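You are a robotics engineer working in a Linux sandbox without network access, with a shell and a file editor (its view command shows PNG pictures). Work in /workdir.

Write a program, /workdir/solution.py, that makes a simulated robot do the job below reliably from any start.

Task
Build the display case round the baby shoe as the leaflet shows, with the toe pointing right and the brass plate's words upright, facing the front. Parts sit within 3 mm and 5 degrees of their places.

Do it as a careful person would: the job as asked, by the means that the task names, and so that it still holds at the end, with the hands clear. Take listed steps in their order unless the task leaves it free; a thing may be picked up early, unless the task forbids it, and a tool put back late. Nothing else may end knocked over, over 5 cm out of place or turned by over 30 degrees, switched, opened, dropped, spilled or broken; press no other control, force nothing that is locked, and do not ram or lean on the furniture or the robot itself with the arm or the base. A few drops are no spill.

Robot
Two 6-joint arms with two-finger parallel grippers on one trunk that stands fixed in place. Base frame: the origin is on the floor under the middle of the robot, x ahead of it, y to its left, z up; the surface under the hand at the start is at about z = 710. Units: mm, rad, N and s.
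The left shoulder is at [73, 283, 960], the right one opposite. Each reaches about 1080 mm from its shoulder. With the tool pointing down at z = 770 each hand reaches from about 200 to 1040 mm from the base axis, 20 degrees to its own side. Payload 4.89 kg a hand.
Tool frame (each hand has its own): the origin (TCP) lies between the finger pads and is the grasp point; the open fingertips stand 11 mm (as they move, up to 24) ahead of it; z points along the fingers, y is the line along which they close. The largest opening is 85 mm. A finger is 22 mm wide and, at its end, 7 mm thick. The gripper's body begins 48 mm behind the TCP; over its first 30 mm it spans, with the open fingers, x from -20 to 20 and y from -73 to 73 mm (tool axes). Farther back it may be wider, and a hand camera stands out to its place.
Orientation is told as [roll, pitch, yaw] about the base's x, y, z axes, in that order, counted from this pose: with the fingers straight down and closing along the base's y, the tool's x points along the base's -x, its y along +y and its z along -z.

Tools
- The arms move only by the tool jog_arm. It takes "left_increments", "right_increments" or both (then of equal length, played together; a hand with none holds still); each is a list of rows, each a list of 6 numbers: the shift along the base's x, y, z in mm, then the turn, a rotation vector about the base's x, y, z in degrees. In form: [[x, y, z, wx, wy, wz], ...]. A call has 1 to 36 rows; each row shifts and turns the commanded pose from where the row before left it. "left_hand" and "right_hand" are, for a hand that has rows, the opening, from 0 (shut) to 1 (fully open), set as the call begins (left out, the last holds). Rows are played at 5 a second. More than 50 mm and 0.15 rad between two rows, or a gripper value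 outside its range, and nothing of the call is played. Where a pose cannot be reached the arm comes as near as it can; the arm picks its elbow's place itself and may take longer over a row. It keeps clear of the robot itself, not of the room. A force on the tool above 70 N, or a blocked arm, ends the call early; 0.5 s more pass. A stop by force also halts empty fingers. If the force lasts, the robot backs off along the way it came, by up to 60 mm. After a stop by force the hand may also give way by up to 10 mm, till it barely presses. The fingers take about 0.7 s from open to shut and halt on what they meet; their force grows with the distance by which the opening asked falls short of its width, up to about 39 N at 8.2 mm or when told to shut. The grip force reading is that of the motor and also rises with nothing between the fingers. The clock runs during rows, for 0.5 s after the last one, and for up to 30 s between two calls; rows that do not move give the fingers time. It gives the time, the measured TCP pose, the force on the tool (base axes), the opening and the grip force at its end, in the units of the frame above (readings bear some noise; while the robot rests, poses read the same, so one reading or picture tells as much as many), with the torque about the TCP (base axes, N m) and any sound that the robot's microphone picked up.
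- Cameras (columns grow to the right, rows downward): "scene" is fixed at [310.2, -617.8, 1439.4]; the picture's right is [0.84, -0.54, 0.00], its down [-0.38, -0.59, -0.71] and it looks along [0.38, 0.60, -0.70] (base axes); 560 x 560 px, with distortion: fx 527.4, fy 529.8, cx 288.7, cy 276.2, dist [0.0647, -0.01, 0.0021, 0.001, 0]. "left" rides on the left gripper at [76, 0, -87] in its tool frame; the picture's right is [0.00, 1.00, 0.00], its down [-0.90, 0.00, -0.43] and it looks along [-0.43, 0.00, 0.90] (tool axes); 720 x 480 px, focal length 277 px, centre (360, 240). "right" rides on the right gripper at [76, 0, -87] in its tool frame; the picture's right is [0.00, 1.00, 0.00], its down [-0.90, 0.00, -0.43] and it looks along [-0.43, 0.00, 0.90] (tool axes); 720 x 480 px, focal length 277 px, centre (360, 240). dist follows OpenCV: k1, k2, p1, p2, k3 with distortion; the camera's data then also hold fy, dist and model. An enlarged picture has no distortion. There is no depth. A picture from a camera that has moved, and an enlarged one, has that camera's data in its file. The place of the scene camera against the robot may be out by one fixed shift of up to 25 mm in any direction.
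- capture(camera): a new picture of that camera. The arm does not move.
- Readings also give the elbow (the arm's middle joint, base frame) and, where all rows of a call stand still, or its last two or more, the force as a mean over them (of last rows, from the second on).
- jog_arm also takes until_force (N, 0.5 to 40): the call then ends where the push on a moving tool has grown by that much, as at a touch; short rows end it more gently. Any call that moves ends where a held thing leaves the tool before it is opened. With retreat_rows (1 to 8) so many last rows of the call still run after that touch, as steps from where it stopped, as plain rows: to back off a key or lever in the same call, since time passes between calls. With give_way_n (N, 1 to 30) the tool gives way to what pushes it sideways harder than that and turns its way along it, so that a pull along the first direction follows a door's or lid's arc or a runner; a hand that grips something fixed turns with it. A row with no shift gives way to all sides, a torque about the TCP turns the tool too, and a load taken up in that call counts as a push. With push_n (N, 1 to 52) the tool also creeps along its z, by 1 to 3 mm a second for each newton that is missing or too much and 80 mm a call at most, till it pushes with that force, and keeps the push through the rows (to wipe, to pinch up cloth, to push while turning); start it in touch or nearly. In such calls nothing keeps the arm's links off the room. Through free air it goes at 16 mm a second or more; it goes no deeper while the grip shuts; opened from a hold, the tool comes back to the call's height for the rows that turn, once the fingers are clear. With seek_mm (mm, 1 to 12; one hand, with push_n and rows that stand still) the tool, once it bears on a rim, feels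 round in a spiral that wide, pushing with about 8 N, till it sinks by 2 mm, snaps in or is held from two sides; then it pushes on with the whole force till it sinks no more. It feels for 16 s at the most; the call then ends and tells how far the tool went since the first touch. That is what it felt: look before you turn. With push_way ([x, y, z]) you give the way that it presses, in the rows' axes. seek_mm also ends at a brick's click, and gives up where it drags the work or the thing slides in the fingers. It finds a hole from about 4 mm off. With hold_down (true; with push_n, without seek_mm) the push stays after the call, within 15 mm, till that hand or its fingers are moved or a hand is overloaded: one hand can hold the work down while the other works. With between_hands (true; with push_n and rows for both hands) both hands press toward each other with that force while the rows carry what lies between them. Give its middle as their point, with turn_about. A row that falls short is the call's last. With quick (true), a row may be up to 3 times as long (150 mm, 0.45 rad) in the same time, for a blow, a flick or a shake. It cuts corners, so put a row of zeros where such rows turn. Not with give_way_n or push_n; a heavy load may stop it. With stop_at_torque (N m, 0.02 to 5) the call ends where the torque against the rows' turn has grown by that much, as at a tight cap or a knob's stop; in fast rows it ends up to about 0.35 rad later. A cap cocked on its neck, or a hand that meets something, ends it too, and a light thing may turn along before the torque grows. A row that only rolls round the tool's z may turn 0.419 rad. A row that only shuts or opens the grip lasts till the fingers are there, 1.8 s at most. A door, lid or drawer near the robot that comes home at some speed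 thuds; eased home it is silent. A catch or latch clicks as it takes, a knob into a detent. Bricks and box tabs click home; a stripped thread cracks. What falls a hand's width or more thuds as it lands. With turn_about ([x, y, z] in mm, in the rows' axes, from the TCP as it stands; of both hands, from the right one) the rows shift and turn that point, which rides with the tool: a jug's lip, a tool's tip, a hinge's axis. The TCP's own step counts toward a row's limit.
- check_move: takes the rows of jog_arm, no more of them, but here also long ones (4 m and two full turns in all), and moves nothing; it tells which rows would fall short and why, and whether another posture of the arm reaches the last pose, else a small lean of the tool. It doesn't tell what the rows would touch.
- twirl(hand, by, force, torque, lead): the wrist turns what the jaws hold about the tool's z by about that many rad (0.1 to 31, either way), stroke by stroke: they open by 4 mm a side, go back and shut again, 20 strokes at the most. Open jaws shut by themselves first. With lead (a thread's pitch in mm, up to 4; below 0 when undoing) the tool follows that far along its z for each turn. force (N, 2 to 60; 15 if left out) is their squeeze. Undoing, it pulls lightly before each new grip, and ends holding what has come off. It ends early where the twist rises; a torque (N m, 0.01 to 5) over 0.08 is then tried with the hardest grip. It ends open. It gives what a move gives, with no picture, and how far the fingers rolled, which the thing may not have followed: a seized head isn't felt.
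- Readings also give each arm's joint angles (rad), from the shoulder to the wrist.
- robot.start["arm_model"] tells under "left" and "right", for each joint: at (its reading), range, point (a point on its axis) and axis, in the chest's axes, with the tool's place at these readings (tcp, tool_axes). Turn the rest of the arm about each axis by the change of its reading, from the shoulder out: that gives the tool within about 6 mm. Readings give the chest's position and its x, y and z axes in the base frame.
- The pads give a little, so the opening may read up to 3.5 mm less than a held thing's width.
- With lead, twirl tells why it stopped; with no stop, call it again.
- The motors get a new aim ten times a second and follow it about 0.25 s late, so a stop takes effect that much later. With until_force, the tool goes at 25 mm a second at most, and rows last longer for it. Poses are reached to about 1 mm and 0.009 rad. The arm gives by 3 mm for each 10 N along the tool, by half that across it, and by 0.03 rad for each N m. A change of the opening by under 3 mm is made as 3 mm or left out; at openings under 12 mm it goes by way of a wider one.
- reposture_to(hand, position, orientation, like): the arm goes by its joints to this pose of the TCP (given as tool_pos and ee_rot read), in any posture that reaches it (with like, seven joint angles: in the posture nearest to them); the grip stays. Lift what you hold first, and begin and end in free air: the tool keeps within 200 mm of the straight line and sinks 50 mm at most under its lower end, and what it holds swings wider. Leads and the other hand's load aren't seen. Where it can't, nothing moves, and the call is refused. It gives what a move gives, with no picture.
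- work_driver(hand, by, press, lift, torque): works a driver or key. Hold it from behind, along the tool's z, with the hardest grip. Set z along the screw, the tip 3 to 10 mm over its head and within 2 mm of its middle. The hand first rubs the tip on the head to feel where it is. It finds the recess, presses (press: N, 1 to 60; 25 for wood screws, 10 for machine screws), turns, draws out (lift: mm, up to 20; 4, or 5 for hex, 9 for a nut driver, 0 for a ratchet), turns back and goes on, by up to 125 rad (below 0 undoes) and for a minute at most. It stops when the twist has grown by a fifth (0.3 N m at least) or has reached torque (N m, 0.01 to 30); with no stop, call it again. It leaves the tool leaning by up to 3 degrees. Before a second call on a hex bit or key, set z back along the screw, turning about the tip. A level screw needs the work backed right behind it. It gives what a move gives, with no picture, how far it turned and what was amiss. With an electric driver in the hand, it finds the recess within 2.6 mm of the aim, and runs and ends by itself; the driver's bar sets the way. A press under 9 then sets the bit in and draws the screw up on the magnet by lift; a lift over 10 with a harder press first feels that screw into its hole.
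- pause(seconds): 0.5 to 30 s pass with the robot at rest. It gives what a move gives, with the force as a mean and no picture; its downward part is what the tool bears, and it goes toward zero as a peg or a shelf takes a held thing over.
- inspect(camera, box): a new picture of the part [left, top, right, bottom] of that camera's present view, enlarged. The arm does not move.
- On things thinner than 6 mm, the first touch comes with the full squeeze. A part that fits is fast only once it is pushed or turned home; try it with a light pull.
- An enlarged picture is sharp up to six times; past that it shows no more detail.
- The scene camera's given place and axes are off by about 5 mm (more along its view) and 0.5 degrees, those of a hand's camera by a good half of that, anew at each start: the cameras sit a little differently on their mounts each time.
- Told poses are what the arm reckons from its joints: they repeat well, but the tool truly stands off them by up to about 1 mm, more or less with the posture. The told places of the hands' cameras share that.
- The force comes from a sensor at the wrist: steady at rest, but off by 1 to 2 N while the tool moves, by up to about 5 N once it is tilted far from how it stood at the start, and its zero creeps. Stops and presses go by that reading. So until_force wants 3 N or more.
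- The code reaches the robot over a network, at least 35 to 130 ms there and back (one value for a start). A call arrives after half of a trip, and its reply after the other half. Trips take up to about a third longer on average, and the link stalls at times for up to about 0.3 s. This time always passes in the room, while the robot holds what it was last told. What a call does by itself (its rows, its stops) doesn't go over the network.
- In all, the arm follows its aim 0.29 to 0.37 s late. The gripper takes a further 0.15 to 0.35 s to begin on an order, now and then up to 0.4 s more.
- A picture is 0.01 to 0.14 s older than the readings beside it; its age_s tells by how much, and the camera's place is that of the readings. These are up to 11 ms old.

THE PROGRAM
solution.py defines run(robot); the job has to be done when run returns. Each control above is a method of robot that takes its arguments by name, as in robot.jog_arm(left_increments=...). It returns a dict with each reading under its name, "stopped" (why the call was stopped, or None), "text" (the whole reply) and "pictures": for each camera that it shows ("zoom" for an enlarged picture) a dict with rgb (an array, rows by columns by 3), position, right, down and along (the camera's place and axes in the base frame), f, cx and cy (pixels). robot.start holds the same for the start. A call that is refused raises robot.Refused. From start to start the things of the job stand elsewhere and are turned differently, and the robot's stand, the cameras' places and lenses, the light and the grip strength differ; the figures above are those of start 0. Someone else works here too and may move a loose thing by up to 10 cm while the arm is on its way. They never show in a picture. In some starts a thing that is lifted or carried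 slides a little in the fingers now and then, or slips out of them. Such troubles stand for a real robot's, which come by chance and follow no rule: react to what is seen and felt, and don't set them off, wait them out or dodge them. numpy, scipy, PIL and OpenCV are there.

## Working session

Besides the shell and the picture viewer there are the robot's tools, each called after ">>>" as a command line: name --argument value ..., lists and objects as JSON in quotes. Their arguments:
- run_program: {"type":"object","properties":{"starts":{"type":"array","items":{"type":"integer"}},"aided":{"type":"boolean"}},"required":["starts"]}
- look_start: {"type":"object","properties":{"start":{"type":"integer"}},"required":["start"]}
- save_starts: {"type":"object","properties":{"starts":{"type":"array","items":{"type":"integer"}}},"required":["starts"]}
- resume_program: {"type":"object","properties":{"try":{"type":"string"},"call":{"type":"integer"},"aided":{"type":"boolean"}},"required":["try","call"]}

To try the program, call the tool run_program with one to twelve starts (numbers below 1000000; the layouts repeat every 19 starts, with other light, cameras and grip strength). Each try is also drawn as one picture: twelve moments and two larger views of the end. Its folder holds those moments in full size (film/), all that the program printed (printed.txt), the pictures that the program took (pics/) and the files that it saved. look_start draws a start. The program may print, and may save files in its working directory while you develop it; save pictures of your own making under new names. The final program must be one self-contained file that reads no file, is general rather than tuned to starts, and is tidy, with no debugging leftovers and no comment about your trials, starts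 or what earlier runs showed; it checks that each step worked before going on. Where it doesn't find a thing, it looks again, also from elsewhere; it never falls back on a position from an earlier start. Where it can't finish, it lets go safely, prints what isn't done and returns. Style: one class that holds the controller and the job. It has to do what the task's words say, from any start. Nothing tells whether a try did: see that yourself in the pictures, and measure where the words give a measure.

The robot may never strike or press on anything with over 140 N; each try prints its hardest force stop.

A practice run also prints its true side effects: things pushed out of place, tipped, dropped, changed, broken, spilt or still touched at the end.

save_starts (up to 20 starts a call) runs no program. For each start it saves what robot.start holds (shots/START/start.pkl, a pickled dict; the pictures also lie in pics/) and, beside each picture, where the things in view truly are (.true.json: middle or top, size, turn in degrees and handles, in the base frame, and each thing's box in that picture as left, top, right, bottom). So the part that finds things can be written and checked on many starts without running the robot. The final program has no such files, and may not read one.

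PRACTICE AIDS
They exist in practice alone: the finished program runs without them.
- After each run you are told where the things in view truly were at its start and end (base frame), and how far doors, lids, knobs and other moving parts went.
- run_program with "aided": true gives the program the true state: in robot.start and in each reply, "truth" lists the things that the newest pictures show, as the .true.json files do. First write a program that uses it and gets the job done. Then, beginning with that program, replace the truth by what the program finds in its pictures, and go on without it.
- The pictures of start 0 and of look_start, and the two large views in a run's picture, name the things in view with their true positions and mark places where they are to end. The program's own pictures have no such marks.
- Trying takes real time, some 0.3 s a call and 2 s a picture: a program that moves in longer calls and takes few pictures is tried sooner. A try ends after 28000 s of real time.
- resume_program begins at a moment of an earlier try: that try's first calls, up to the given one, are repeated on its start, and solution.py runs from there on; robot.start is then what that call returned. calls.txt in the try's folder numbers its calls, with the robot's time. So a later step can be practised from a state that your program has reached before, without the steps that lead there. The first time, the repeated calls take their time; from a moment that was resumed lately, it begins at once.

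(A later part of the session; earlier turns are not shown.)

```bash
cd /workdir && ls && ls dev src && wc -l src/*.py && cat src/00_head.py src/10_geometry.py src/20_shapes.py src/25_kit.py
```

```text
__pycache__
dev
pics
runs
shots
solution.py
src
start0
dev:
X_left0.pkl
_rs.py
_x.py
a.png
b.png
c.png
collect.py
core.py
d.png
d10.py
d11.py
d2.py
d3.py
d4.py
d5.py
d6.py
d7.py
d8.py
d9.py
d_plinth.py
final.py
kin.py
leaf4.png
lib.py
log.py
m_left_0.png
m_left_1.png
m_right_0.png
m_right_1.png
m_scene_0.png
m_scene_1.png
mk.sh
mont.py
ov.py
rs.sh
s_rest.py
s_x.py
shoe1.py
shoe2.py
sm.py
t_plan.py
t_search.py
tr.py
util.py

src:
00_head.py
10_geometry.py
20_shapes.py
25_kit.py
30_vision.py
40_base.py
50_find.py
60_build.py
   28 src/00_head.py
  114 src/10_geometry.py
  148 src/20_shapes.py
   62 src/25_kit.py
  197 src/30_vision.py
  129 src/40_base.py
  129 src/50_find.py
  281 src/60_build.py
 1088 total
"""Builds the display case round the baby shoe."""
from collections import namedtuple
from functools import cache
from itertools import product
from types import SimpleNamespace

import cv2
import numpy as np
from numpy.linalg import inv, norm
from scipy.interpolate import CubicSpline
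from scipy.ndimage import gaussian_filter1d, uniform_filter1d
from scipy.optimize import least_squares
from scipy.spatial.transform import Rotation

SIDE = {"left": 1, "right": -1}
OTHER = {"left": "right", "right": "left"}
FULL_OPENING = 85.0
ARM_STRETCH, WRIST_OFFSET, WRIST_LINK, WRIST_TO_TCP = 808.0, 127.0, 100.0, 242.0
TABLE_HEIGHT, SAFE_HEIGHT = 710.0, 890.0
ATTEMPTS = 6

Shape = namedtuple("Shape", "points ways faces solids spots")
Kind = namedtuple("Kind", "shape outline pressed bounds turns width entry grips")
View = namedtuple("View", "image pose f centre screens")
Fit = namedtuple("Fit", "pose support count")
Plan = namedtuple("Plan", "hand grip spin")


# ---------------------------------------------------------------- geometry

def frame(pos=(0, 0, 0), yaw=0.0, pitch=0.0, roll=0.0):
    """A 4x4 pose; the angles are degrees about the fixed x, y and z axes."""
    pose = np.eye(4)
    pose[:3, :3] = Rotation.from_euler("xyz", [roll, pitch, yaw], degrees=True).as_matrix()
    pose[:3, 3] = pos
    return pose


def nudge(delta):
    """The pose of a shift (mm) and a rotation vector (rad)."""
    pose = np.eye(4)
    pose[:3, :3] = Rotation.from_rotvec(delta[3:]).as_matrix()
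    pose[:3, 3] = delta[:3]
    return pose


def delta_of(pose):
    return np.r_[pose[:3, 3], Rotation.from_matrix(pose[:3, :3]).as_rotvec()]


def apply(pose, points):
    return np.asarray(points, float) @ pose[:3, :3].T + pose[:3, 3]


def shifted(pose, shift):
    return frame(shift) @ pose


def raised(pose, height):
    """The pose, lifted to the height if it is below it."""
    return shifted(pose, [0, 0, max(0.0, height - pose[2, 3])])


def between(start, end, pace):
    """Poses from one pose to another, at most the pace (mm) and 7.5 degrees apart."""
    a, b = (np.r_[p[:3, 3], Rotation.from_matrix(p[:3, :3]).as_euler("xyz", degrees=True)[::-1]] for p in (start, end))
    count = int(np.ceil(max(1, norm((b - a)[:3]) / pace, np.abs(b - a)[3:].sum() / 7.5)))
    return [frame(values[:3], *values[3:]) for values in np.linspace(a, b, count + 1)[1:]]


def yaw_of(pose):
    return np.degrees(np.arctan2(pose[1, 0], pose[0, 0]))


def tilt_of(pose):
    return np.degrees(np.arccos(np.clip(pose[2, 2], -1, 1)))


def wrap(angle, period=360.0):
    return (angle + period / 2) % period - period / 2


def path_edges(corners, z, closed=True):
    """The edges along a list of (x, y) corners at one height."""
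    points = [(x, y, z) for x, y in corners]
    return list(zip(points, points[1:] + points[:1] if closed else points[1:]))


def smooth_path(knots, steps, ends="natural"):
    return CubicSpline(np.arange(len(knots)), knots, bc_type=ends)(np.arange((len(knots) - 1) * steps + 1) / steps)


def rectangle(hx, hy, x=0.0, y=0.0):
    return [(x - hx, y - hy), (x + hx, y - hy), (x + hx, y + hy), (x - hx, y + hy)]


def uprights(corners, z0, z1):
    return [((x, y, z0), (x, y, z1)) for x, y in corners]


def solid(hx, hy, z0, z1, x=0.0, y=0.0):
    return (x - hx, y - hy, z0), (x + hx, y + hy, z1)


def corners_of(pose, solids, margin=0.0):
    """The corners of one box round all the boxes."""
    return apply(pose, list(product(*zip(solids[:, 0].min(0) - margin, solids[:, 1].max(0) + margin))))


def gap(first, second):
    """The room between two sets of boxes, each given as (pose, boxes); negative where they overlap."""
    a, b = first[0][:3, :3].T, second[0][:3, :3].T
    axes = np.vstack([a, b, np.cross(a[:, None], b).reshape(9, 3)])
    axes = axes[norm(axes, axis=1) > 0.05]
    axes = (axes / norm(axes, axis=1, keepdims=True)).T
    middles = [apply(pose, boxes.mean(1)) @ axes for pose, boxes in (first, second)]
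    halves = [(boxes[:, 1] - boxes[:, 0]) / 2 @ np.abs(pose[:3, :3].T @ axes) for pose, boxes in (first, second)]
    return (np.abs(middles[0][:, None] - middles[1]) - halves[0][:, None] - halves[1]).max(2).min()


def block_edges(hx, hy, z0, z1, x=0.0, y=0.0):
    corners = rectangle(hx, hy, x, y)
    return path_edges(corners, z0) + path_edges(corners, z1) + uprights(corners, z0, z1)


def spots(colour, xs, ys, zs):
    """A grid of points that show a colour."""
    return [(*point, *colour) for point in product(xs, ys, zs)]


def make_shape(edges, solids, spacing, fine=None, paint=()):
    """Sample points along the edges (short ones more finely), with the boxes that can hide them."""
    points, ways = [], []
    for a, b in np.array(edges, float):
        length = norm(b - a)
        count = max(1, round(length / (fine if fine and length < 8 else spacing)))
        points += [a + (b - a) * (k + 0.5) / count for k in range(count)]
        ways += [(b - a) / length] * count
    return Shape(np.array(points), np.array(ways), np.zeros((len(points), 3)),
                 np.array(solids, float).reshape(-1, 2, 3), np.array(paint, float).reshape(-1, 5))


# ---------------------------------------------------------------- the kit
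# A part's frame has its origin in the middle of its underside, x from front to back and z up.
# The plinth's origin is the middle of the case, on top of the stone. Lengths are in mm.

BOARD_HEIGHT, PLINTH_HEIGHT, PAD_HEIGHT, POST_HEIGHT = 8.0, 24.0, 18.0, 100.0
LID_SKIRT, LID_REST = 6.0, 5.0
SOCKET_X, SOCKET_Y, SLOT_X, PLINTH_FRONT = 50.0, 88.0, -78.0, -88.0
SKIN = 0.04
RACKS = ((25, 60, 30), (25, -60, 30), (75, 20, 53), (125, 20, 53))

# Colours as log(red / green) and log(green / blue).
STONE, BRASS, PLY, OAK, WALNUT = (0.01, 0.02), (0.25, 0.95), (0.11, 0.31), (0.29, 0.45), (0.3, 0.48)
FELT, CANVAS, LACE, GLASS, BLUE = (0.7, -0.06), (0.14, 0.84), (0.06, 0.12), (-0.1, 0.03), (-0.3, -0.22)


def plinth_shape():
    """The brass fittings: four sockets, the frame for the pad and the slot for the plate."""
    outer, mouth, inner, gap = 12.45, 10.53, 9.35, 2.8
    edges, solids = [], [solid(80, 112, -PLINTH_HEIGHT, 0, -8)]
    for sx, sy in rectangle(1, 1):
        def placed(corners):
            return [(sx * (SOCKET_X + x), sy * (SOCKET_Y + y)) for x, y in corners]
        for r, z in ((outer, 0), (outer, 9.9), (mouth, 9.9), (inner, 8.6), (inner, 0)):
            edges += path_edges(placed([(-r, gap), (-r, r), (r, r), (r, -r), (gap, -r)]), z, False)
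            edges += path_edges(placed([(-r, -gap), (-r, -r), (-gap, -r)]), z, False)
        for r, top in ((mouth, 9.9), (inner, 8.6)):
            for wall in (((r, -outer), (outer, outer)), ((-outer, r), (outer, outer)),
                         ((-outer, gap), (-r, outer)), ((-outer, -outer), (-r, -gap)),
                         ((gap, -outer), (outer, -r)), ((-outer, -outer), (-gap, -r))):
                ends = np.array(placed(wall))
                solids.append(((*ends.min(0), 0), (*ends.max(0), top)))
    for x, hx, hy, top in ((0, 32.78, 70.78, 4.9), (SLOT_X, 5.05, 38.75, 8.9)):
        for inset, z in ((0, 0), (0, top), (1.63, top), (3.12, top - 1.6), (3.12, 0)):
            edges += path_edges(rectangle(hx - inset, hy - inset, x), z)
        for wall, z in ((1.63, top), (3.12, top - 1.6)):
            for side in (-1, 1):
                solids += [solid(wall / 2, hy, 0, z, x + side * (hx - wall / 2)),
                           solid(hx, wall / 2, 0, z, x, side * (hy - wall / 2))]
    paint = spots(STONE, (-75, -50, -20, 0, 20, 50), (-55, 55), [0]) + spots(STONE, (-75, -20, 20), (-95, 95), [0])
    return make_shape(edges, solids, 3.0, paint=paint)


def stone_shape():
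    """The plinth as it shows from afar."""
    fittings = plinth_shape()
    edges = path_edges(rectangle(80, 112, -8), -1) + path_edges(rectangle(32, 70), 4)
    edges += path_edges(rectangle(5, 38, SLOT_X), 8)
    for x, y in rectangle(SOCKET_X, SOCKET_Y):
        edges += path_edges(rectangle(12, 12, x, y), 8)
    return make_shape(edges, fittings.solids[:1], 10.0, paint=fittings.spots)


def board_shape():
    """The board with the racks in which the panes wait."""
    edges = path_edges(rectangle(150, 120), 0)
    for x, y, half in RACKS:
        edges += path_edges(rectangle(8, half, x, y), 16)
    paint = spots(PLY, (-140, -70, -10), (-105, -60, 0, 60, 105), [0]) + spots(PLY, (50, 100), (-100, 0, 110), [0])
    return make_shape(edges, [solid(150, 120, -BOARD_HEIGHT, 0)], 10.0, paint=paint)


def post_shape():
    """A square post with a groove in each side; the grooves flare out at the top."""
    core, groove, mouth, crown, half, shoulder = 5.03, 1.83, 3.03, 8.03, 9.0, POST_HEIGHT - 2
    edges, solids = [], [solid(core, core, 0, POST_HEIGHT)]
    for sx, sy in rectangle(1, 1):
        rib = [(sx * x, sy * y) for x, y in
               ((core, groove), (half, groove), (half, half), (groove, half), (groove, core))]
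        top = [(sx * x, sy * y) for x, y in
               ((core, 0), (core, mouth), (crown, mouth), (crown, crown), (mouth, crown), (mouth, core), (0, core))]
        edges += path_edges(top, POST_HEIGHT, False) + path_edges(rib, shoulder, False) + path_edges(rib, 0, False)
        edges += uprights(rib[1:4], 0, shoulder)
        for low, high, z in ((groove, half, shoulder), (mouth, crown, POST_HEIGHT)):
            solids.append(solid((high - low) / 2, (high - low) / 2, 0, z, sx * (high + low) / 2, sy * (high + low) / 2))
    paint = spots(WALNUT, (-9.1, 9.1), (-5.5, 5.5), (20, 50, 80)) + spots(WALNUT, (-5.5, 5.5), (-9.1, 9.1), (20, 50, 80))
    return make_shape(edges, solids, 4.0, 1.5, paint + spots(WALNUT, (-3, 3), (-3, 3), [POST_HEIGHT]))


def shoe_shape(squash=1.0):
    """The sole, the rim of the opening and the tongue with its label; the toe points along -y.
    The sole shows only on the side that faces the eye. A grip squashes the shoe across its width."""
    welt = smooth_path([(0.3, -59.5), (16.3, -53.3), (24.5, -38.4), (23.5, -20.6), (15.7, 1.9), (15.1, 23.8),
                        (15.7, 43.7), (8.6, 55.6), (0.8, 57.5), (-7.9, 56.2), (-16, 45.5), (-17.8, 23.6),
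                        (-20.5, 3.8), (-25.3, -19), (-22.7, -37.8), (-13, -52.6), (0.3, -59.5)], 6, "periodic")
    welt = np.c_[welt, 11.9 + 3 * np.maximum(0, (-welt[:, 1] - 15) / 45) ** 2]
    outward = np.cross(np.gradient(welt, axis=0), [0, 0, 1])
    sole = welt + 1.3 * outward / norm(outward, axis=1, keepdims=True) - [0, 0, 10.2]
    rim = smooth_path([(13.7, 23.9, 34.9), (13.7, 35.8, 33.8), (9.6, 49.2, 39.5), (0.8, 52.8, 42.4),
                       (-10.2, 49.4, 39.8), (-14.2, 35.7, 33.7), (-14.4, 24.5, 34.8)], 5)
    tongue = smooth_path([(13.4, 22.9, 43.4), (7.6, 22.6, 47.7), (-0.2, 23.1, 49.6), (-9, 22.7, 47.8),
                          (-15.3, 22.8, 43.4)], 3)
    label = [(4.6, 10.7, 41.9), (4.2, 17.7, 46.7), (-6.6, 17.7, 46.7), (-6.2, 10.7, 41.9)]
    paint = spots(CANVAS, (-12, 0, 12), (-48, -38, -28), [23]) + spots(LACE, [0], (-15, -10), [32])
    paint += spots(LACE, (-8, 0, 8), (4, 21), [43]) + spots(STONE, (-6, 6), (32, 44), [38])
    solids = [solid(13, 51, 0, 17), solid(20, 15, 0, 19, 0, -28), solid(13, 32, 0, 28, -1, 18), solid(12, 9, 0, 39, -1, 12)]
    edges = [edge for path in (welt, sole, rim, tongue, label) for edge in zip(path, path[1:])]
    shape = make_shape(edges, solids, 2.5, paint=paint)
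    _, y, z = shape.points.T
    slope = np.where(z < 8, -0.2, np.interp(y, [-35, -15, 20], [0.8, 0.3, 0.0]))
    faces = (np.cross(shape.ways, [0, 0, 1]) + slope[:, None] * [0, 0, 1]) * (z < 20)[:, None]
    return shape._replace(points=shape.points * [squash, 1, 1], faces=faces)


def pad_shape():
    edges = path_edges(rectangle(28.6, 66.6), 0.4) + path_edges(rectangle(28.6, 66.6), PAD_HEIGHT - 0.4)
    paint = spots(FELT, (-22, 0, 22), np.linspace(-60, 60, 5), (0, PAD_HEIGHT))
    return make_shape(edges + uprights(rectangle(28.6, 66.6), 1, PAD_HEIGHT - 1),
                      [solid(28.6, 66.6, 0.4, PAD_HEIGHT - 0.4)], 3.0, paint=paint)


def sheet_shape(half, height, colour):
    """A sheet, 3 mm thick. Glass is clear but for its rim."""
    edges = block_edges(1.5, half, 0, height)
    paint = spots(colour, [0], np.linspace(-0.9, 0.9, 7) * half, [height])
    if colour == GLASS:
        rim = [solid(1.5, SKIN, 0, height, 0, y) for y in (-half, half)]
        return make_shape(edges, rim + [solid(1.5, half, z - SKIN, z + SKIN) for z in (0, height)], 3.0, 0.75, paint)
    paint += spots(colour, (-1.6, 1.6), np.linspace(-0.9, 0.9, 5) * half, (0.6 * height, 0.9 * height))
    return make_shape(edges, [solid(1.5, half, 0, height)], 3.0, 0.75, paint)


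def lid_shape():
    """The lid has a skirt that reaches down round the posts, and a round knob."""
    ring = np.array([(np.cos(a), np.sin(a)) for a in np.arange(16) * np.pi / 8])
    edges = path_edges(rectangle(64.2, 101.9), 13.9) + path_edges(10 * ring, 37.1) + path_edges(12.1 * ring, 35.1)
    edges += [((x, -99.5, 0), (x, 99.5, 0)) for x in (-64.5, 64.5)] + [((-61.5, y, 0), (61.5, y, 0)) for y in (-102.5, 102.5)]
    paint = spots(OAK, (-55, -30, 30, 55), np.linspace(-92, 92, 5), [14])
    return make_shape(edges, [solid(64.2, 101.9, 0, 13.9), solid(8.4, 8.4, 13.9, 35)], 4.0, paint=paint)


def fingertip_lead(opening):
    """How far the fingertips stand ahead of the grasp point."""
    return np.sqrt(57.5 ** 2 - (opening / 2 - 5.7) ** 2) - 33.0


def hand_solids(opening):
    """Boxes round the gripper and its camera. The hand's frame has z toward the wrist and
    y along the jaws' travel; the camera is on its -x side."""
    half, tip = opening / 2, -fingertip_lead(opening)
    solids = [solid(20, 38, 60, 90), solid(38, 38, 85, 240), solid(12, 18, 85, 135, 47), solid(20, 18, 90, 128, -86)]
    for depth, inner, outer, z0, z1 in ((11, half, half + 8, tip, tip + 20),
                                        (11.5, half, half + 14, tip + 20, tip + 40),
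                                        (13.5, half, half + 31, tip + 40, tip + 62),
                                        (11, half + 15, max(68, half + 31), tip + 55, 95),
                                        (19.5, half, half + 14, tip + 42, 48),
                                        (19.5, min(half, 7), half + 14, 48, 85)):
        solids += [solid(depth, (outer - inner) / 2, z0, z1, 0, side * (outer + inner) / 2) for side in (-1, 1)]
    return np.array(solids, float)


def grips(points, yaws, pitches):
    """Poses of the hand, best first, that bring the middle of the fingertips' pads to one of the points."""
    return [(rank, frame(point, yaw, pitch) @ frame((0, 0, 12)))
            for rank, (pitch, point) in enumerate(product(pitches, points)) for yaw in yaws]


def kind(shape, bounds, turns=(0,), width=0.0, entry=0.0, holds=(), outline=None, pressed=None):
    """A sort of thing: its edges, the room it takes, the turns that leave it looking the same,
    its width between the jaws, the height over its seat at which it enters, and its grips."""
    return Kind(shape, outline or shape, pressed or shape, np.array(bounds, float), turns, width, entry, holds)


def thing(name, sort, place=None, home=None):
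    """One thing, with its place on the plinth and the place on the board where it comes packed."""
    return SimpleNamespace(name=name, kind=sort, place=place, home=home, pose=None, fitted=False)


def pane_kind(half, colour, offsets):
    return kind(sheet_shape(half, 99, colour), [solid(1.5, half, 0, 99)], (0, 180), 3, POST_HEIGHT,
                grips([(0, y, 86) for y in offsets], [-90], (-25, -35, -12)))


def make_plinth():
    fittings = [solid(12.5, 12.5, 0, 10, x, y) for x, y in rectangle(SOCKET_X, SOCKET_Y)]
    fittings += [solid(32.8, 70.8, 0, 5), solid(5, 38.8, 0, 9, SLOT_X), solid(80, 112, -PLINTH_HEIGHT, 0, -8)]
    return thing("plinth", kind(plinth_shape(), fittings, outline=stone_shape()))


def make_board():
    rails = [solid(3, half, 0, 16, x + side, y) for x, y, half in RACKS for side in (-5.1, 5.1)]
    return thing("pane board", kind(board_shape(), rails + [solid(150, 120, -BOARD_HEIGHT, 0)]))


def make_parts():
    """The parts in the leaflet's order."""
    pad = kind(pad_shape(), [solid(29, 67, 0, PAD_HEIGHT)], (0, 180), 58, 5,
               grips([(0, y, 15) for y in (0, -12, 12, -24, 24, -36, 36)], [-90], [0]))
    plate = kind(sheet_shape(35, 32, BRASS), [solid(1.5, 35, 0, 32)], (0,), 3, 9, grips([(0, 0, 30.5)], (-90, 90), [0]))
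    shoe = kind(shoe_shape(), [solid(26.5, 30, 0, 30, 0, -30), solid(20, 30, 0, 50, -1, 30)], (0,), 39, 0,
                grips([(-2, y, 18) for y in (0, 12)], (-90, 90), (0, -15)), pressed=shoe_shape(0.86))
    post = kind(post_shape(), [solid(9, 9, 0, POST_HEIGHT)], (0, 90, 180, 270), 18, 10,
                grips([(0, 0, 86)], [0], (-25, -35, -12, -45)))
    lid = kind(lid_shape(), [solid(64.5, 102.5, 0, 14), solid(12, 12, 14, 37)], (0, 180), 24, LID_SKIRT,
               grips([(0, 0, 31)], (0, 90), (-20, -30, -8)))
    long_pane, back_panel = (pane_kind(82.5, colour, (30, 10)) for colour in (GLASS, BLUE))
    short_pane = pane_kind(44.5, GLASS, (5,))
    return [thing("felt pad", pad, frame(), frame((-110, -35, 0))),
            thing("brass plate", plate, frame((SLOT_X, 0, 0))),
            thing("baby shoe", shoe, frame((0, 0, PAD_HEIGHT))),
            thing("back right post", post, frame((SOCKET_X, -SOCKET_Y, 0)), frame((-40, -90, 0))),
            thing("back left post", post, frame((SOCKET_X, SOCKET_Y, 0)), frame((-40, -30, 0))),
            thing("front right post", post, frame((-SOCKET_X, -SOCKET_Y, 0)), frame((-40, 30, 0))),
            thing("front left post", post, frame((-SOCKET_X, SOCKET_Y, 0)), frame((-40, 90, 0))),
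            thing("long pane", long_pane, frame((-SOCKET_X, 0, 0)), frame((75, 20, 0))),
            thing("back panel", back_panel, frame((SOCKET_X, 0, 0)), frame((125, 20, 0))),
            thing("right pane", short_pane, frame((0, -SOCKET_Y, 0), 90), frame((25, -60, 0))),
            thing("left pane", short_pane, frame((0, SOCKET_Y, 0), 90), frame((25, 60, 0))),
            thing("lid", lid, frame((0, 0, POST_HEIGHT - LID_SKIRT)))]
```

```bash
cd /workdir && cat src/30_vision.py src/40_base.py
```

```text
# ---------------------------------------------------------------- vision

def project(view, points):
    """Pixel indices and depths of points given in the view's frame of reference."""
    local = apply(inv(view.pose), points)
    depth = np.maximum(local[..., 2], 1e-3)
    return view.centre + view.f * local[..., :2] / depth[..., None], depth


def lookup(image, pixels):
    flat = pixels.reshape(pixels.shape[0], -1, 2).astype(np.float32)
    values = cv2.remap(image, flat, None, cv2.INTER_LINEAR, borderMode=cv2.BORDER_REPLICATE)
    return values.reshape(pixels.shape[:-1] + image.shape[2:])


def hidden(eye, points, pose, solids, margin):
    """Which points lie behind the boxes (grown by the margin) as seen from the eye."""
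    if not len(solids):
        return np.zeros(len(points), bool)
    eye = apply(inv(pose), eye)
    rays = apply(inv(pose), points) - eye
    rays = np.where(np.abs(rays) < 1e-9, 1e-9, rays)[:, None]
    a, b = (solids[:, 0] - margin - eye) / rays, (solids[:, 1] + margin - eye) / rays
    enter, leave = np.minimum(a, b).max(2), np.maximum(a, b).min(2)
    return ((enter < leave) & (enter < 1) & (leave > 0)).any(1)


def exposed(eye, shape, pose, points=None):
    """Which of the shape's edge points (or other points of it) the shape itself leaves in sight."""
    if points is not None:
        return ~hidden(eye, apply(pose, points), pose, shape.solids, -0.99 * SKIN)
    facing = ((apply(inv(pose), eye) - shape.points) * shape.faces).sum(1) >= 0
    return facing & exposed(eye, shape, pose, shape.points)


def visible(view, shape, pose, others=(), points=None):
    """Which of the shape's edge points (or other points of it) the view shows."""
    eye = view.pose[:3, 3]
    seen = exposed(eye, shape, pose, points)
    points = apply(pose, shape.points if points is None else points)
    pixels, depth = project(view, points)
    seen &= (depth > 15) & ((pixels > 6) & (pixels < np.array(view.image.shape[1::-1]) - 7)).all(1)
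    for other_pose, solids in [*view.screens, *others]:
        seen[seen] = ~hidden(eye, points[seen], other_pose, solids, 0.4)
    return seen


def changed(pose, pivot, delta):
    """The pose after a small change in the axes of a pivot that rides with it."""
    return pose @ pivot @ nudge(delta) @ inv(pivot)


def edge_profiles(view, shape, pose, pivot, seen, reach):
    """Edge strength across each visible edge point, in half pixels out to the reach,
    and how far each point moves across its edge for a small change of the pose about the pivot."""
    local, ways = shape.points[seen], shape.ways[seen]
    pixels, _ = project(view, apply(pose, local))
    along = project(view, apply(pose, local + 0.5 * ways))[0] - pixels
    along /= np.maximum(norm(along, axis=1, keepdims=True), 1e-9)
    across = along[:, ::-1] * [-1, 1]
    steps = np.array([0.1, 0.1, 0.1, 1e-3, 1e-3, 1e-3])
    slopes = np.stack([((project(view, apply(changed(pose, pivot, d), local))[0] - pixels) * across).sum(1)
                       for d in np.diag(steps)], 1) / steps
    offsets = np.arange(-2 * reach - 2, 2 * reach + 3) / 2
    line = pixels[:, None] + offsets[:, None] * across[:, None]
    colours = np.mean([lookup(view.image, line + k * along[:, None]) for k in (-3, -1.5, 0, 1.5, 3)], 0)
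    light = uniform_filter1d(colours.mean(2), 17, axis=1)[:, 2:-2] + 25
    return norm(colours[:, 4:] - colours[:, :-4], axis=2) / light, slopes


def sweep(views, shape, pose, pivot, spans, others=()):
    """The pose on a grid of small changes, spans = {axis: (half range, step)}, with the most edge."""
    axes = list(spans)
    ticks = [np.arange(-round(half / step), round(half / step) + 1) * step for half, step in spans.values()]
    trials = np.zeros((np.prod([len(t) for t in ticks]), 6))
    trials[:, axes] = np.stack(np.meshgrid(*ticks, indexing="ij"), -1).reshape(len(trials), -1)
    score = np.zeros(len(trials))
    for view in views:
        seen = visible(view, shape, pose, others)
        if seen.sum() < 8:
            continue
        seen[np.flatnonzero(seen)[np.random.default_rng(0).permutation(seen.sum())[300:]]] = False
        _, slopes = edge_profiles(view, shape, pose, pivot, seen, 1)
        reach = int(min((np.abs(slopes[:, axes]) @ [half for half, _ in spans.values()]).max(), 400)) + 2
        strength, _ = edge_profiles(view, shape, pose, pivot, seen, reach)
        coarse = np.median(norm(slopes[:, axes] * [step for _, step in spans.values()], axis=1))
        strength = gaussian_filter1d(strength / (strength + 0.12), max(0.5, 0.6 * coarse), axis=1)
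        rows = np.arange(len(strength))
        for k in range(0, len(trials), 4000):
            cells = np.rint(2 * (trials[k:k + 4000] @ slopes.T + reach)).astype(int)
            score[k:k + 4000] += strength[rows, np.clip(cells, 0, 4 * reach)].sum(1)
    strayed = ((trials[:, axes] / [half for half, _ in spans.values()]) ** 2).mean(1)
    return changed(pose, pivot, trials[np.argmax(score * (1 - 0.03 * strayed))])


def refine(views, shape, pose, pivot, sigmas, others=(), prior=None, gates=(4, 3, 2, 1.5, 1.2, 1.2)):
    """Pull the shape's edges onto the pictures' edges. The sigmas (mm and rad, in the pivot's axes)
    tell how far the pose may stray from the prior. Gives the pose and the share of edges found."""
    prior = pose if prior is None else prior
    stiffness = np.diag(1 / np.maximum(sigmas, 1e-6) ** 2)
    support, count = 0.0, 0
    for gate in gates:
        normal, pull = stiffness.copy(), -stiffness @ delta_of(inv(prior @ pivot) @ pose @ pivot)
        hits, count = 0, 0
        for view in views:
            seen = visible(view, shape, pose, others)
            if not seen.any():
                continue
            reach = int(2 * gate) + 2
            strength, slopes = edge_profiles(view, shape, pose, pivot, seen, reach)
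            left, mid, right = strength[:, :-2], strength[:, 1:-1], strength[:, 2:]
            bend = np.minimum(left - 2 * mid + right, -1e-9)
            offsets = (np.arange(1, 4 * reach) + np.clip(0.5 * (left - right) / bend, -0.5, 0.5)) / 2 - reach
            merit = ((mid >= left) & (mid > right)) * mid ** 2 / (mid ** 2 + 0.08 ** 2)
            merit = merit * np.exp(-0.5 * (offsets / gate) ** 2)
            best = np.arange(len(merit)), merit.argmax(1)
            weight, miss = merit[best] ** 2, offsets[best]
            normal += slopes.T * weight @ slopes
            pull += slopes.T * weight @ miss
            hits += (merit[best] > 0.25).sum()
            count += len(miss)
        pose = changed(pose, pivot, np.linalg.solve(normal, pull))
        support = hits / max(count, 1)
    return Fit(pose, support, count)


def colour_match(colours, colour):
    logs = np.log(colours + 8)
    return np.exp(-0.5 * (((logs[..., :2] - logs[..., 1:] - colour) / (0.1 + 0.15 * norm(colour, axis=-1, keepdims=True))) ** 2).sum(-1))


def paint_match(view, shape, pose, others=()):
    """How well the view shows the shape's colours, from 0 to 1."""
    shown = shape.spots[visible(view, shape, pose, others, shape.spots[:, :3])]
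    if not len(shown):
        return 0.5
    return colour_match(lookup(view.image, project(view, apply(pose, shown[:, :3]))[0]), shown[:, 3:]).mean()


def search(view, shape, centre, reach, postures, count=5, step=2.0):
    """The likeliest poses of a shape within reach of the centre. Each posture gives a turn and a height;
    the picture is redrawn as seen from above at each height and the shape's edges and colours slid over it."""
    cells = int(reach / step)
    rim = int(norm(shape.points, axis=1).max() / step) + 2
    ticks = np.arange(-cells - rim, cells + rim + 1) * step
    xs, ys = np.meshgrid(centre[0] + ticks, centre[1] + ticks, indexing="ij")
    eye = view.pose[:3, 3]
    image = cv2.GaussianBlur(view.image, (0, 0), 0.3 * step * view.f / norm(eye - [*centre[:2], TABLE_HEIGHT]))
    outline = np.ones(image.shape[:2], np.float32)
    outline[[0, -1]] = outline[:, [0, -1]] = 0
    for pose, solids in view.screens:
        for box in solids:
            corners, depths = project(view, apply(pose, list(product(*box.T))))
            if depths.max() > 15:
                cv2.fillConvexPoly(outline, cv2.convexHull(np.clip(corners, -5000, 5000).astype(np.int32)), 0)

    @cache
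    def layer(height):
        pixels = project(view, np.dstack([xs, ys, np.full_like(xs, height)]))[0]
        colours = lookup(image, pixels)
        dx, dy = np.gradient(np.log(colours + 25), axis=(0, 1))
        return colours, lookup(outline, pixels), (dx * dx).sum(2), (dx * dy).sum(2), (dy * dy).sum(2)

    @cache
    def feature(height, kind):
        colours, clear, xx, xy, yy = layer(height)
        if isinstance(kind, tuple):
            return (colour_match(colours, np.array(kind)) * clear).astype(np.float32)
        heading = np.arctan2(ys - eye[1], xs - eye[0]) if kind == "upright" else kind * np.pi / 12
        nx, ny = -np.sin(heading), np.cos(heading)
        across = np.maximum(nx * nx * xx + 2 * nx * ny * xy + ny * ny * yy, 0)
        edge = np.sqrt(across) * (across / (xx + yy + 1e-9)) ** 2
        edge = cv2.dilate((clear * edge / (edge + 0.06)).astype(np.float32), np.ones((2, 2)))
        return edge - 0.5 * cv2.blur(edge, (11, 11))

    best, chosen = np.full((2 * cells + 1,) * 2, -1, np.float32), np.zeros((2 * cells + 1,) * 2, int)
    for index, posture in enumerate(postures):
        pose = shifted(posture, [*centre[:2], 0])
        seen = np.flatnonzero(exposed(eye, shape, pose))
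        seen = seen[::len(seen) // 150 + 1]
        ways = shape.ways[seen] @ posture[:3, :3].T
        kinds = ["upright" if abs(z) > 0.8 else round(np.arctan2(y, x) * 12 / np.pi) % 12 for x, y, z in ways]
        shown = shape.spots[exposed(eye, shape, pose, shape.spots[:, :3])]
        score = np.zeros_like(best)
        for points, keys, weight in ((shape.points[seen], kinds, 1.0), (shown[:, :3], map(tuple, shown[:, 3:]), 0.5)):
            for (x, y, z), key in zip(apply(posture, points), keys):
                row, column = rim + round(x / step), rim + round(y / step)
                window = feature(4 * round(z / 4), key)[row:row + len(best), column:column + len(best)]
                cv2.scaleAdd(window, weight / len(points), score, score)
        chosen[score > best] = index
        best = np.maximum(best, score)
    poses = []
    for _ in range(count):
        row, column = np.unravel_index(best.argmax(), best.shape)
        poses.append(shifted(postures[chosen[row, column]], [xs[row + rim, 0], ys[0, column + rim], 0]))
        best[max(row - 4, 0):row + 5, max(column - 4, 0):column + 5] = -1
    return poses


# ---------------------------------------------------------------- the job

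class CaseBuilder:
    """Drives both arms and builds the case. A step that goes wrong raises RuntimeError and is tried anew."""

    def __init__(self, robot):
        self.robot = robot
        self.reading = robot.start
        self.mounts = {hand: [] for hand in SIDE}
        self.lens_offset = {hand: np.eye(4) for hand in SIDE}
        self.table = {hand: TABLE_HEIGHT for hand in SIDE}
        self.lens = {hand: robot.start["pictures"][hand] for hand in SIDE}
        for hand in SIDE:
            self.note_camera(hand, self.lens[hand])
        self.plinth, self.board, self.parts = make_plinth(), make_board(), make_parts()
        self.held = None

    # ------------------------------------------------------------ moving

    def read_pose(self, hand):
        roll, pitch, yaw = np.degrees(self.reading[f"{hand}_ee_rot"])
        return frame(self.reading[f"{hand}_tool_pos"], yaw, pitch, roll)

    def opening(self, hand):
        return self.reading[f"{hand}_grip_width"]

    def play(self, hand, rows, **options):
        """Plays rows in as many calls as they need; tells whether all of them ran in full."""
        for k in range(0, len(rows), 36):
            self.reading = self.robot.jog_arm(**{f"{hand}_increments": rows[k:k + 36]}, **options)
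            if self.reading["stopped"] or any(key.startswith(f"{hand} hand ") for key in self.reading):
                return False
        return True

    def move(self, hand, *goals, pace=40.0, **options):
        """Moves through the goals at the pace (mm a row) and lets the arm settle."""
        rows, pose = [], self.read_pose(hand)
        for goal in goals:
            for step in between(pose, goal, pace):
                turn = Rotation.from_matrix(step[:3, :3] @ pose[:3, :3].T).as_rotvec(degrees=True)
                rows.append(np.r_[step[:3, 3] - pose[:3, 3], turn].tolist())
                pose = step
        return self.play(hand, rows + [[0.0] * 6] * 2, **options)

    def shift(self, hand, offset, **options):
        return self.move(hand, shifted(self.read_pose(hand), offset), **options)

    def steer(self, hand, goal, point=(0, 0, 0), **options):
        """Brings a point that rides with the hand to where the goal puts it.
        A turn too small for the arm to make is left out."""
        now = self.read_pose(hand)
        if norm(delta_of(inv(now) @ goal)[3:]) < 0.008:
            return self.shift(hand, apply(goal, point) - apply(now, point), **options)
        return self.move(hand, goal, **options)

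    def set_jaws(self, hand, opening):
        self.play(hand, [[0.0] * 6] * 4, **{f"{hand}_hand": float(np.clip(opening / FULL_OPENING, 0, 1))})

    def cross(self, hand, *goals):
        """Lifts a hand to the safe height and takes it to poses at or above that."""
        if not self.move(hand, *(raised(pose, SAFE_HEIGHT) for pose in (self.read_pose(hand), *goals))):
            raise RuntimeError(f"the {hand} arm was stopped on its way")

    def park(self, hand):
        rest = frame((420, SIDE[hand] * 520, 1000))
        if norm(self.read_pose(hand) - rest) > 10:
            self.cross(hand, rest)

    def travel(self, hand, goal):
        self.park(OTHER[hand])
        self.cross(hand, goal)

    def stretch(self, hand, pose):
        """The distance from shoulder to wrist that a pose of the hand calls for."""
        shoulder = np.add(self.robot.start["chest position"], self.robot.start["arm_model"][hand]["point"][0])
        wrist = apply(pose, [0, 0, WRIST_TO_TCP]) - shoulder
        heading = np.arctan2(wrist[1], wrist[0]) + SIDE[hand] * np.arcsin(min(1, WRIST_OFFSET / norm(wrist[:2])))
        sideways = np.array([-np.sin(heading), np.cos(heading), 0])
        link = np.cross(sideways, pose[:3, 2])
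        return norm(wrist - WRIST_LINK * link / norm(link) + SIDE[hand] * WRIST_OFFSET * sideways)

    def in_reach(self, hand, pose):
        turn = SIDE[hand] * yaw_of(pose)
        return -130 < turn < 105 and tilt_of(pose) < 60 and self.stretch(hand, pose) <= ARM_STRETCH

    # ------------------------------------------------------------ looking

    def note_camera(self, hand, picture):
        """Gives the camera's told pose, and notes how it sits on the hand."""
        pose = frame(picture["position"])
        pose[:3, :3] = Rotation.from_matrix(np.stack([picture[k] for k in ("right", "down", "along")], 1)).as_matrix()
        if len(self.mounts[hand]) < 12:
            self.mounts[hand].append(inv(self.read_pose(hand)) @ pose)
        return pose

    def mount(self, hand):
        """The camera's true pose in the hand's frame."""
        first = self.mounts[hand][0]
        return first @ nudge(np.mean([delta_of(inv(first) @ m) for m in self.mounts[hand]], 0)) @ self.lens_offset[hand]

    def look(self, hand, points):
        """A picture from the hand's camera, enlarged on the points to at most four pixels a millimetre."""
        lens = self.lens[hand]
        size = np.array(lens["rgb"].shape[1::-1])
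        whole = View(None, self.read_pose(hand) @ self.mount(hand), lens["f"], np.array([lens["cx"], lens["cy"]]), ())
        pixels, depths = project(whole, points)
        low, high = np.clip([pixels.min(0) - 8, pixels.max(0) + 8], 0, size)
        share = np.clip(max(*(high - low) / size, lens["f"] / np.median(depths) / 4), 1 / 6, 1)
        span = np.minimum(np.ceil(share * size / [3, 2]) * [3, 2], size)
        corner = np.clip(np.rint((low + high - span) / 2), 0, size - span)
        picture = self.robot.inspect(camera=hand, box=[int(v) for v in (*corner, *(corner + span))])["pictures"]["zoom"]
        pose = self.note_camera(hand, picture) @ self.lens_offset[hand]
        image = cv2.GaussianBlur(picture["rgb"].astype(np.float32), (0, 0), 0.7)
        screens = [(pose @ inv(self.mount(hand)), np.delete(hand_solids(self.opening(hand)), 3, 0)),
                   (self.read_pose(OTHER[hand]), hand_solids(self.opening(OTHER[hand])))]
        return View(image, pose, picture["f"], np.array([picture["cx"], picture["cy"]]) - 0.5, screens)

    def vantage(self, hand, point, distance, yaw=0.0, pitch=0.0):
        """A pose in reach that shows the point clear of the fingers, leaning the hand back if need be."""
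        for lean in np.arange(0, 45, 3):
            pose = frame((0, 0, 0), yaw, pitch - lean)
            pose[:3, 3] = point - apply(pose @ self.mount(hand), distance * np.array([0, -0.26, 0.966]))
            pose = raised(pose, SAFE_HEIGHT)
            if self.in_reach(hand, pose):
                return pose
        return None
```

```bash
cd /workdir && cat src/50_find.py
```

```text
    # ------------------------------------------------------------ finding things

    def known(self, *apart):
        return [item for item in (self.plinth, self.board, *self.parts)
                if item.pose is not None and not any(item is other for other in apart)]

    def screens(self, item):
        """What may hide the item."""
        return [(other.pose, other.kind.shape.solids) for other in self.known(item, self.board)]

    def settle_plinth(self, pose):
        """Notes the plinth's pose; what is built goes with it."""
        for part in self.parts:
            if part.fitted:
                part.pose = pose @ inv(self.plinth.pose) @ part.pose
        self.plinth.pose = pose

    def match(self, view, item, guess, slack, rise):
        """The pose of a resting thing within the slack (mm) of the guess and within the rise of its height,
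        or None if the view doesn't show it."""
        shape, others = item.kind.shape, self.screens(item)
        pivot = inv(guess) @ frame(guess[:3, 3])
        radius = norm(apply(inv(pivot), shape.points)[:, :2], axis=1).max()
        turn = min(0.14, slack / radius)
        spans = {0: (slack, slack / 10), 1: (slack, slack / 10), 2: (rise, rise / 2), 5: (turn, turn / 5)}
        pose = sweep([view], shape, guess, pivot, spans, others)
        fit = refine([view], shape, pose, pivot, np.array([slack, slack, rise, 0.004, 0.004, turn]) / 2, others, guess)
        return fit.pose if self.convincing(view, item, fit, others) else None

    def convincing(self, view, item, fit, others):
        """Whether the edges fit and, unless the thing is in the hand's shade, the colours too."""
        shaded = self.held is not None and item is self.held.part
        return fit.count >= 25 and fit.support >= 0.62 and (shaded or paint_match(view, item.kind.shape, fit.pose, others) >= 0.25)

    def recognise(self, hand, item, guess, slack=6.0):
        """Looks for a thing at about the guess, from where the hand is, and notes its pose."""
        rise = slack / 2
        drops = corners_of(guess, item.kind.bounds)[:, 2].min() - self.table[hand] - np.array([0, BOARD_HEIGHT, BOARD_HEIGHT + LID_REST])
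        if item is not self.plinth and np.abs(drops).min() < 4:
            guess, rise = shifted(guess, [0, 0, -min(drops, key=abs)]), 0.3
        pose = self.match(self.look(hand, corners_of(guess, item.kind.bounds, slack)), item, guess, slack, rise)
        if pose is None:
            return False
        if item is self.plinth:
            self.settle_plinth(pose)
        item.pose = pose
        return True

    def postures(self, item):
        """The ways in which a thing may rest."""
        if item is self.plinth or item is self.board:
            height = TABLE_HEIGHT + (PLINTH_HEIGHT if item is self.plinth else BOARD_HEIGHT)
            return [frame((0, 0, height), yaw) for yaw in range(-60, 61, 2)]
        half = 180 / len(item.kind.turns)
        step = np.clip(np.degrees(4 / norm(item.kind.shape.points[:, :2], axis=1).max()), 2, 10)
        height = TABLE_HEIGHT + BOARD_HEIGHT + LID_REST * (item is self.parts[-1])
        return [frame((0, 0, height), yaw) for yaw in np.arange(-half, half, step)]

    def scan(self, hand, item, centre, reach):
        """Searches round a point from where the hand is, and checks the best finds in enlarged pictures."""
        view = self.look(hand, [(x, y, TABLE_HEIGHT + z) for x, y in rectangle(reach, reach, *centre[:2]) for z in (0, 80)])
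        others = [(other.pose, other.kind.bounds) for other in self.known(item, self.board, self.plinth)]
        guesses = [guess for guess in search(view, item.kind.outline, centre, reach, self.postures(item), 12)
                   if all(gap((guess, item.kind.bounds), other) > -2 for other in others)]
        return any(self.recognise(hand, item, guess, 8.0) for guess in guesses[:4])

    def find(self, item):
        """Searches where the thing was last seen and then the whole table, from several sides."""
        areas = [] if item.pose is None else [(item.pose[:3, 3], 150, yaw) for yaw in (0, 50)]
        areas += [((760, y), 230, yaw) for yaw in (0, 50) for y in (-1, 380, -380)]
        for centre, reach, yaw in areas:
            hand = "left" if centre[1] > 0 else "right"
            pose = self.vantage(hand, [*centre[:2], TABLE_HEIGHT + 20], 300 + 0.7 * reach, -SIDE[hand] * yaw)
            if pose is not None:
                self.travel(hand, pose)
                self.set_jaws(hand, FULL_OPENING)
                if self.scan(hand, item, centre, reach):
                    return
        raise RuntimeError(f"the {item.name} is nowhere to be seen")

    def calibrate(self, hand):
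        """Finds how the camera really sits on the hand, from views of the plinth from several sides."""
        for _ in range(3):
            sights = []
            for yaw, pitch in ((0, -25), (0, 0), (45, 0), (90, 0), (80, -25), (40, -25)):
                pose = self.vantage(hand, apply(self.plinth.pose, [-10, 0, 0]), 300, -SIDE[hand] * yaw, pitch)
                if pose is None:
                    continue
                self.travel(hand, pose)
                view = self.look(hand, apply(self.plinth.pose, self.plinth.kind.shape.points))
                rough = self.match(view, self.plinth, self.plinth.pose, 10.0, 5.0)
                if rough is not None:
                    fit = refine([view], self.plinth.kind.shape, rough, np.eye(4), np.array([5, 5, 5, 0.02, 0.02, 0.02]))
                    sights.append((view.pose, fit.pose))

            def misses(x):
                return np.concatenate([delta_of(inv(frame(x[6:9], x[9])) @ camera @ nudge(x[:6]) @ inv(camera) @ seen)
                                       * [1, 1, 1, 200, 200, 200] for camera, seen in sights] + [x[:3] / 20])

            if len(sights) >= 4:
                result = least_squares(misses, np.r_[np.zeros(6), self.plinth.pose[:3, 3], yaw_of(self.plinth.pose)])
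                if np.abs(result.fun).max() < 1.5:
                    self.lens_offset[hand] = self.lens_offset[hand] @ nudge(result.x[:6])
                    self.settle_plinth(frame(result.x[6:9], result.x[9]))
                    self.table[hand] = result.x[8] - PLINTH_HEIGHT
                    return
            self.find(self.plinth)
        raise RuntimeError(f"the {hand} camera could not be calibrated")

    def survey(self):
        """Finds the plinth, calibrates the cameras on it and finds the parts."""
        plate, shoe, lid = self.parts[1], self.parts[2], self.parts[-1]
        self.find(self.plinth)
        for hand, items in (("right", (lid, shoe)), ("left", (self.board,))):
            self.calibrate(hand)
            centre = apply(self.plinth.pose, [-60, SIDE[hand] * 300, 0])
            self.travel(hand, frame((centre[0] - 130, centre[1] - SIDE[hand] * 30, 1060), 0, -12))
            for item in items:
                if not self.scan(hand, item, centre, 220):
                    self.find(item)
            if hand == "right":
                packed = [(plate, lid.pose @ frame((-195, -70, -LID_REST)))]
            else:
                packed = [(part, self.board.pose @ part.home) for part in self.parts if part.home is not None]
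            for part, guess in packed:
                part.pose = guess
            for part in [part for part, guess in packed if not self.recognise(hand, part, guess)]:
                self.find(part)
```

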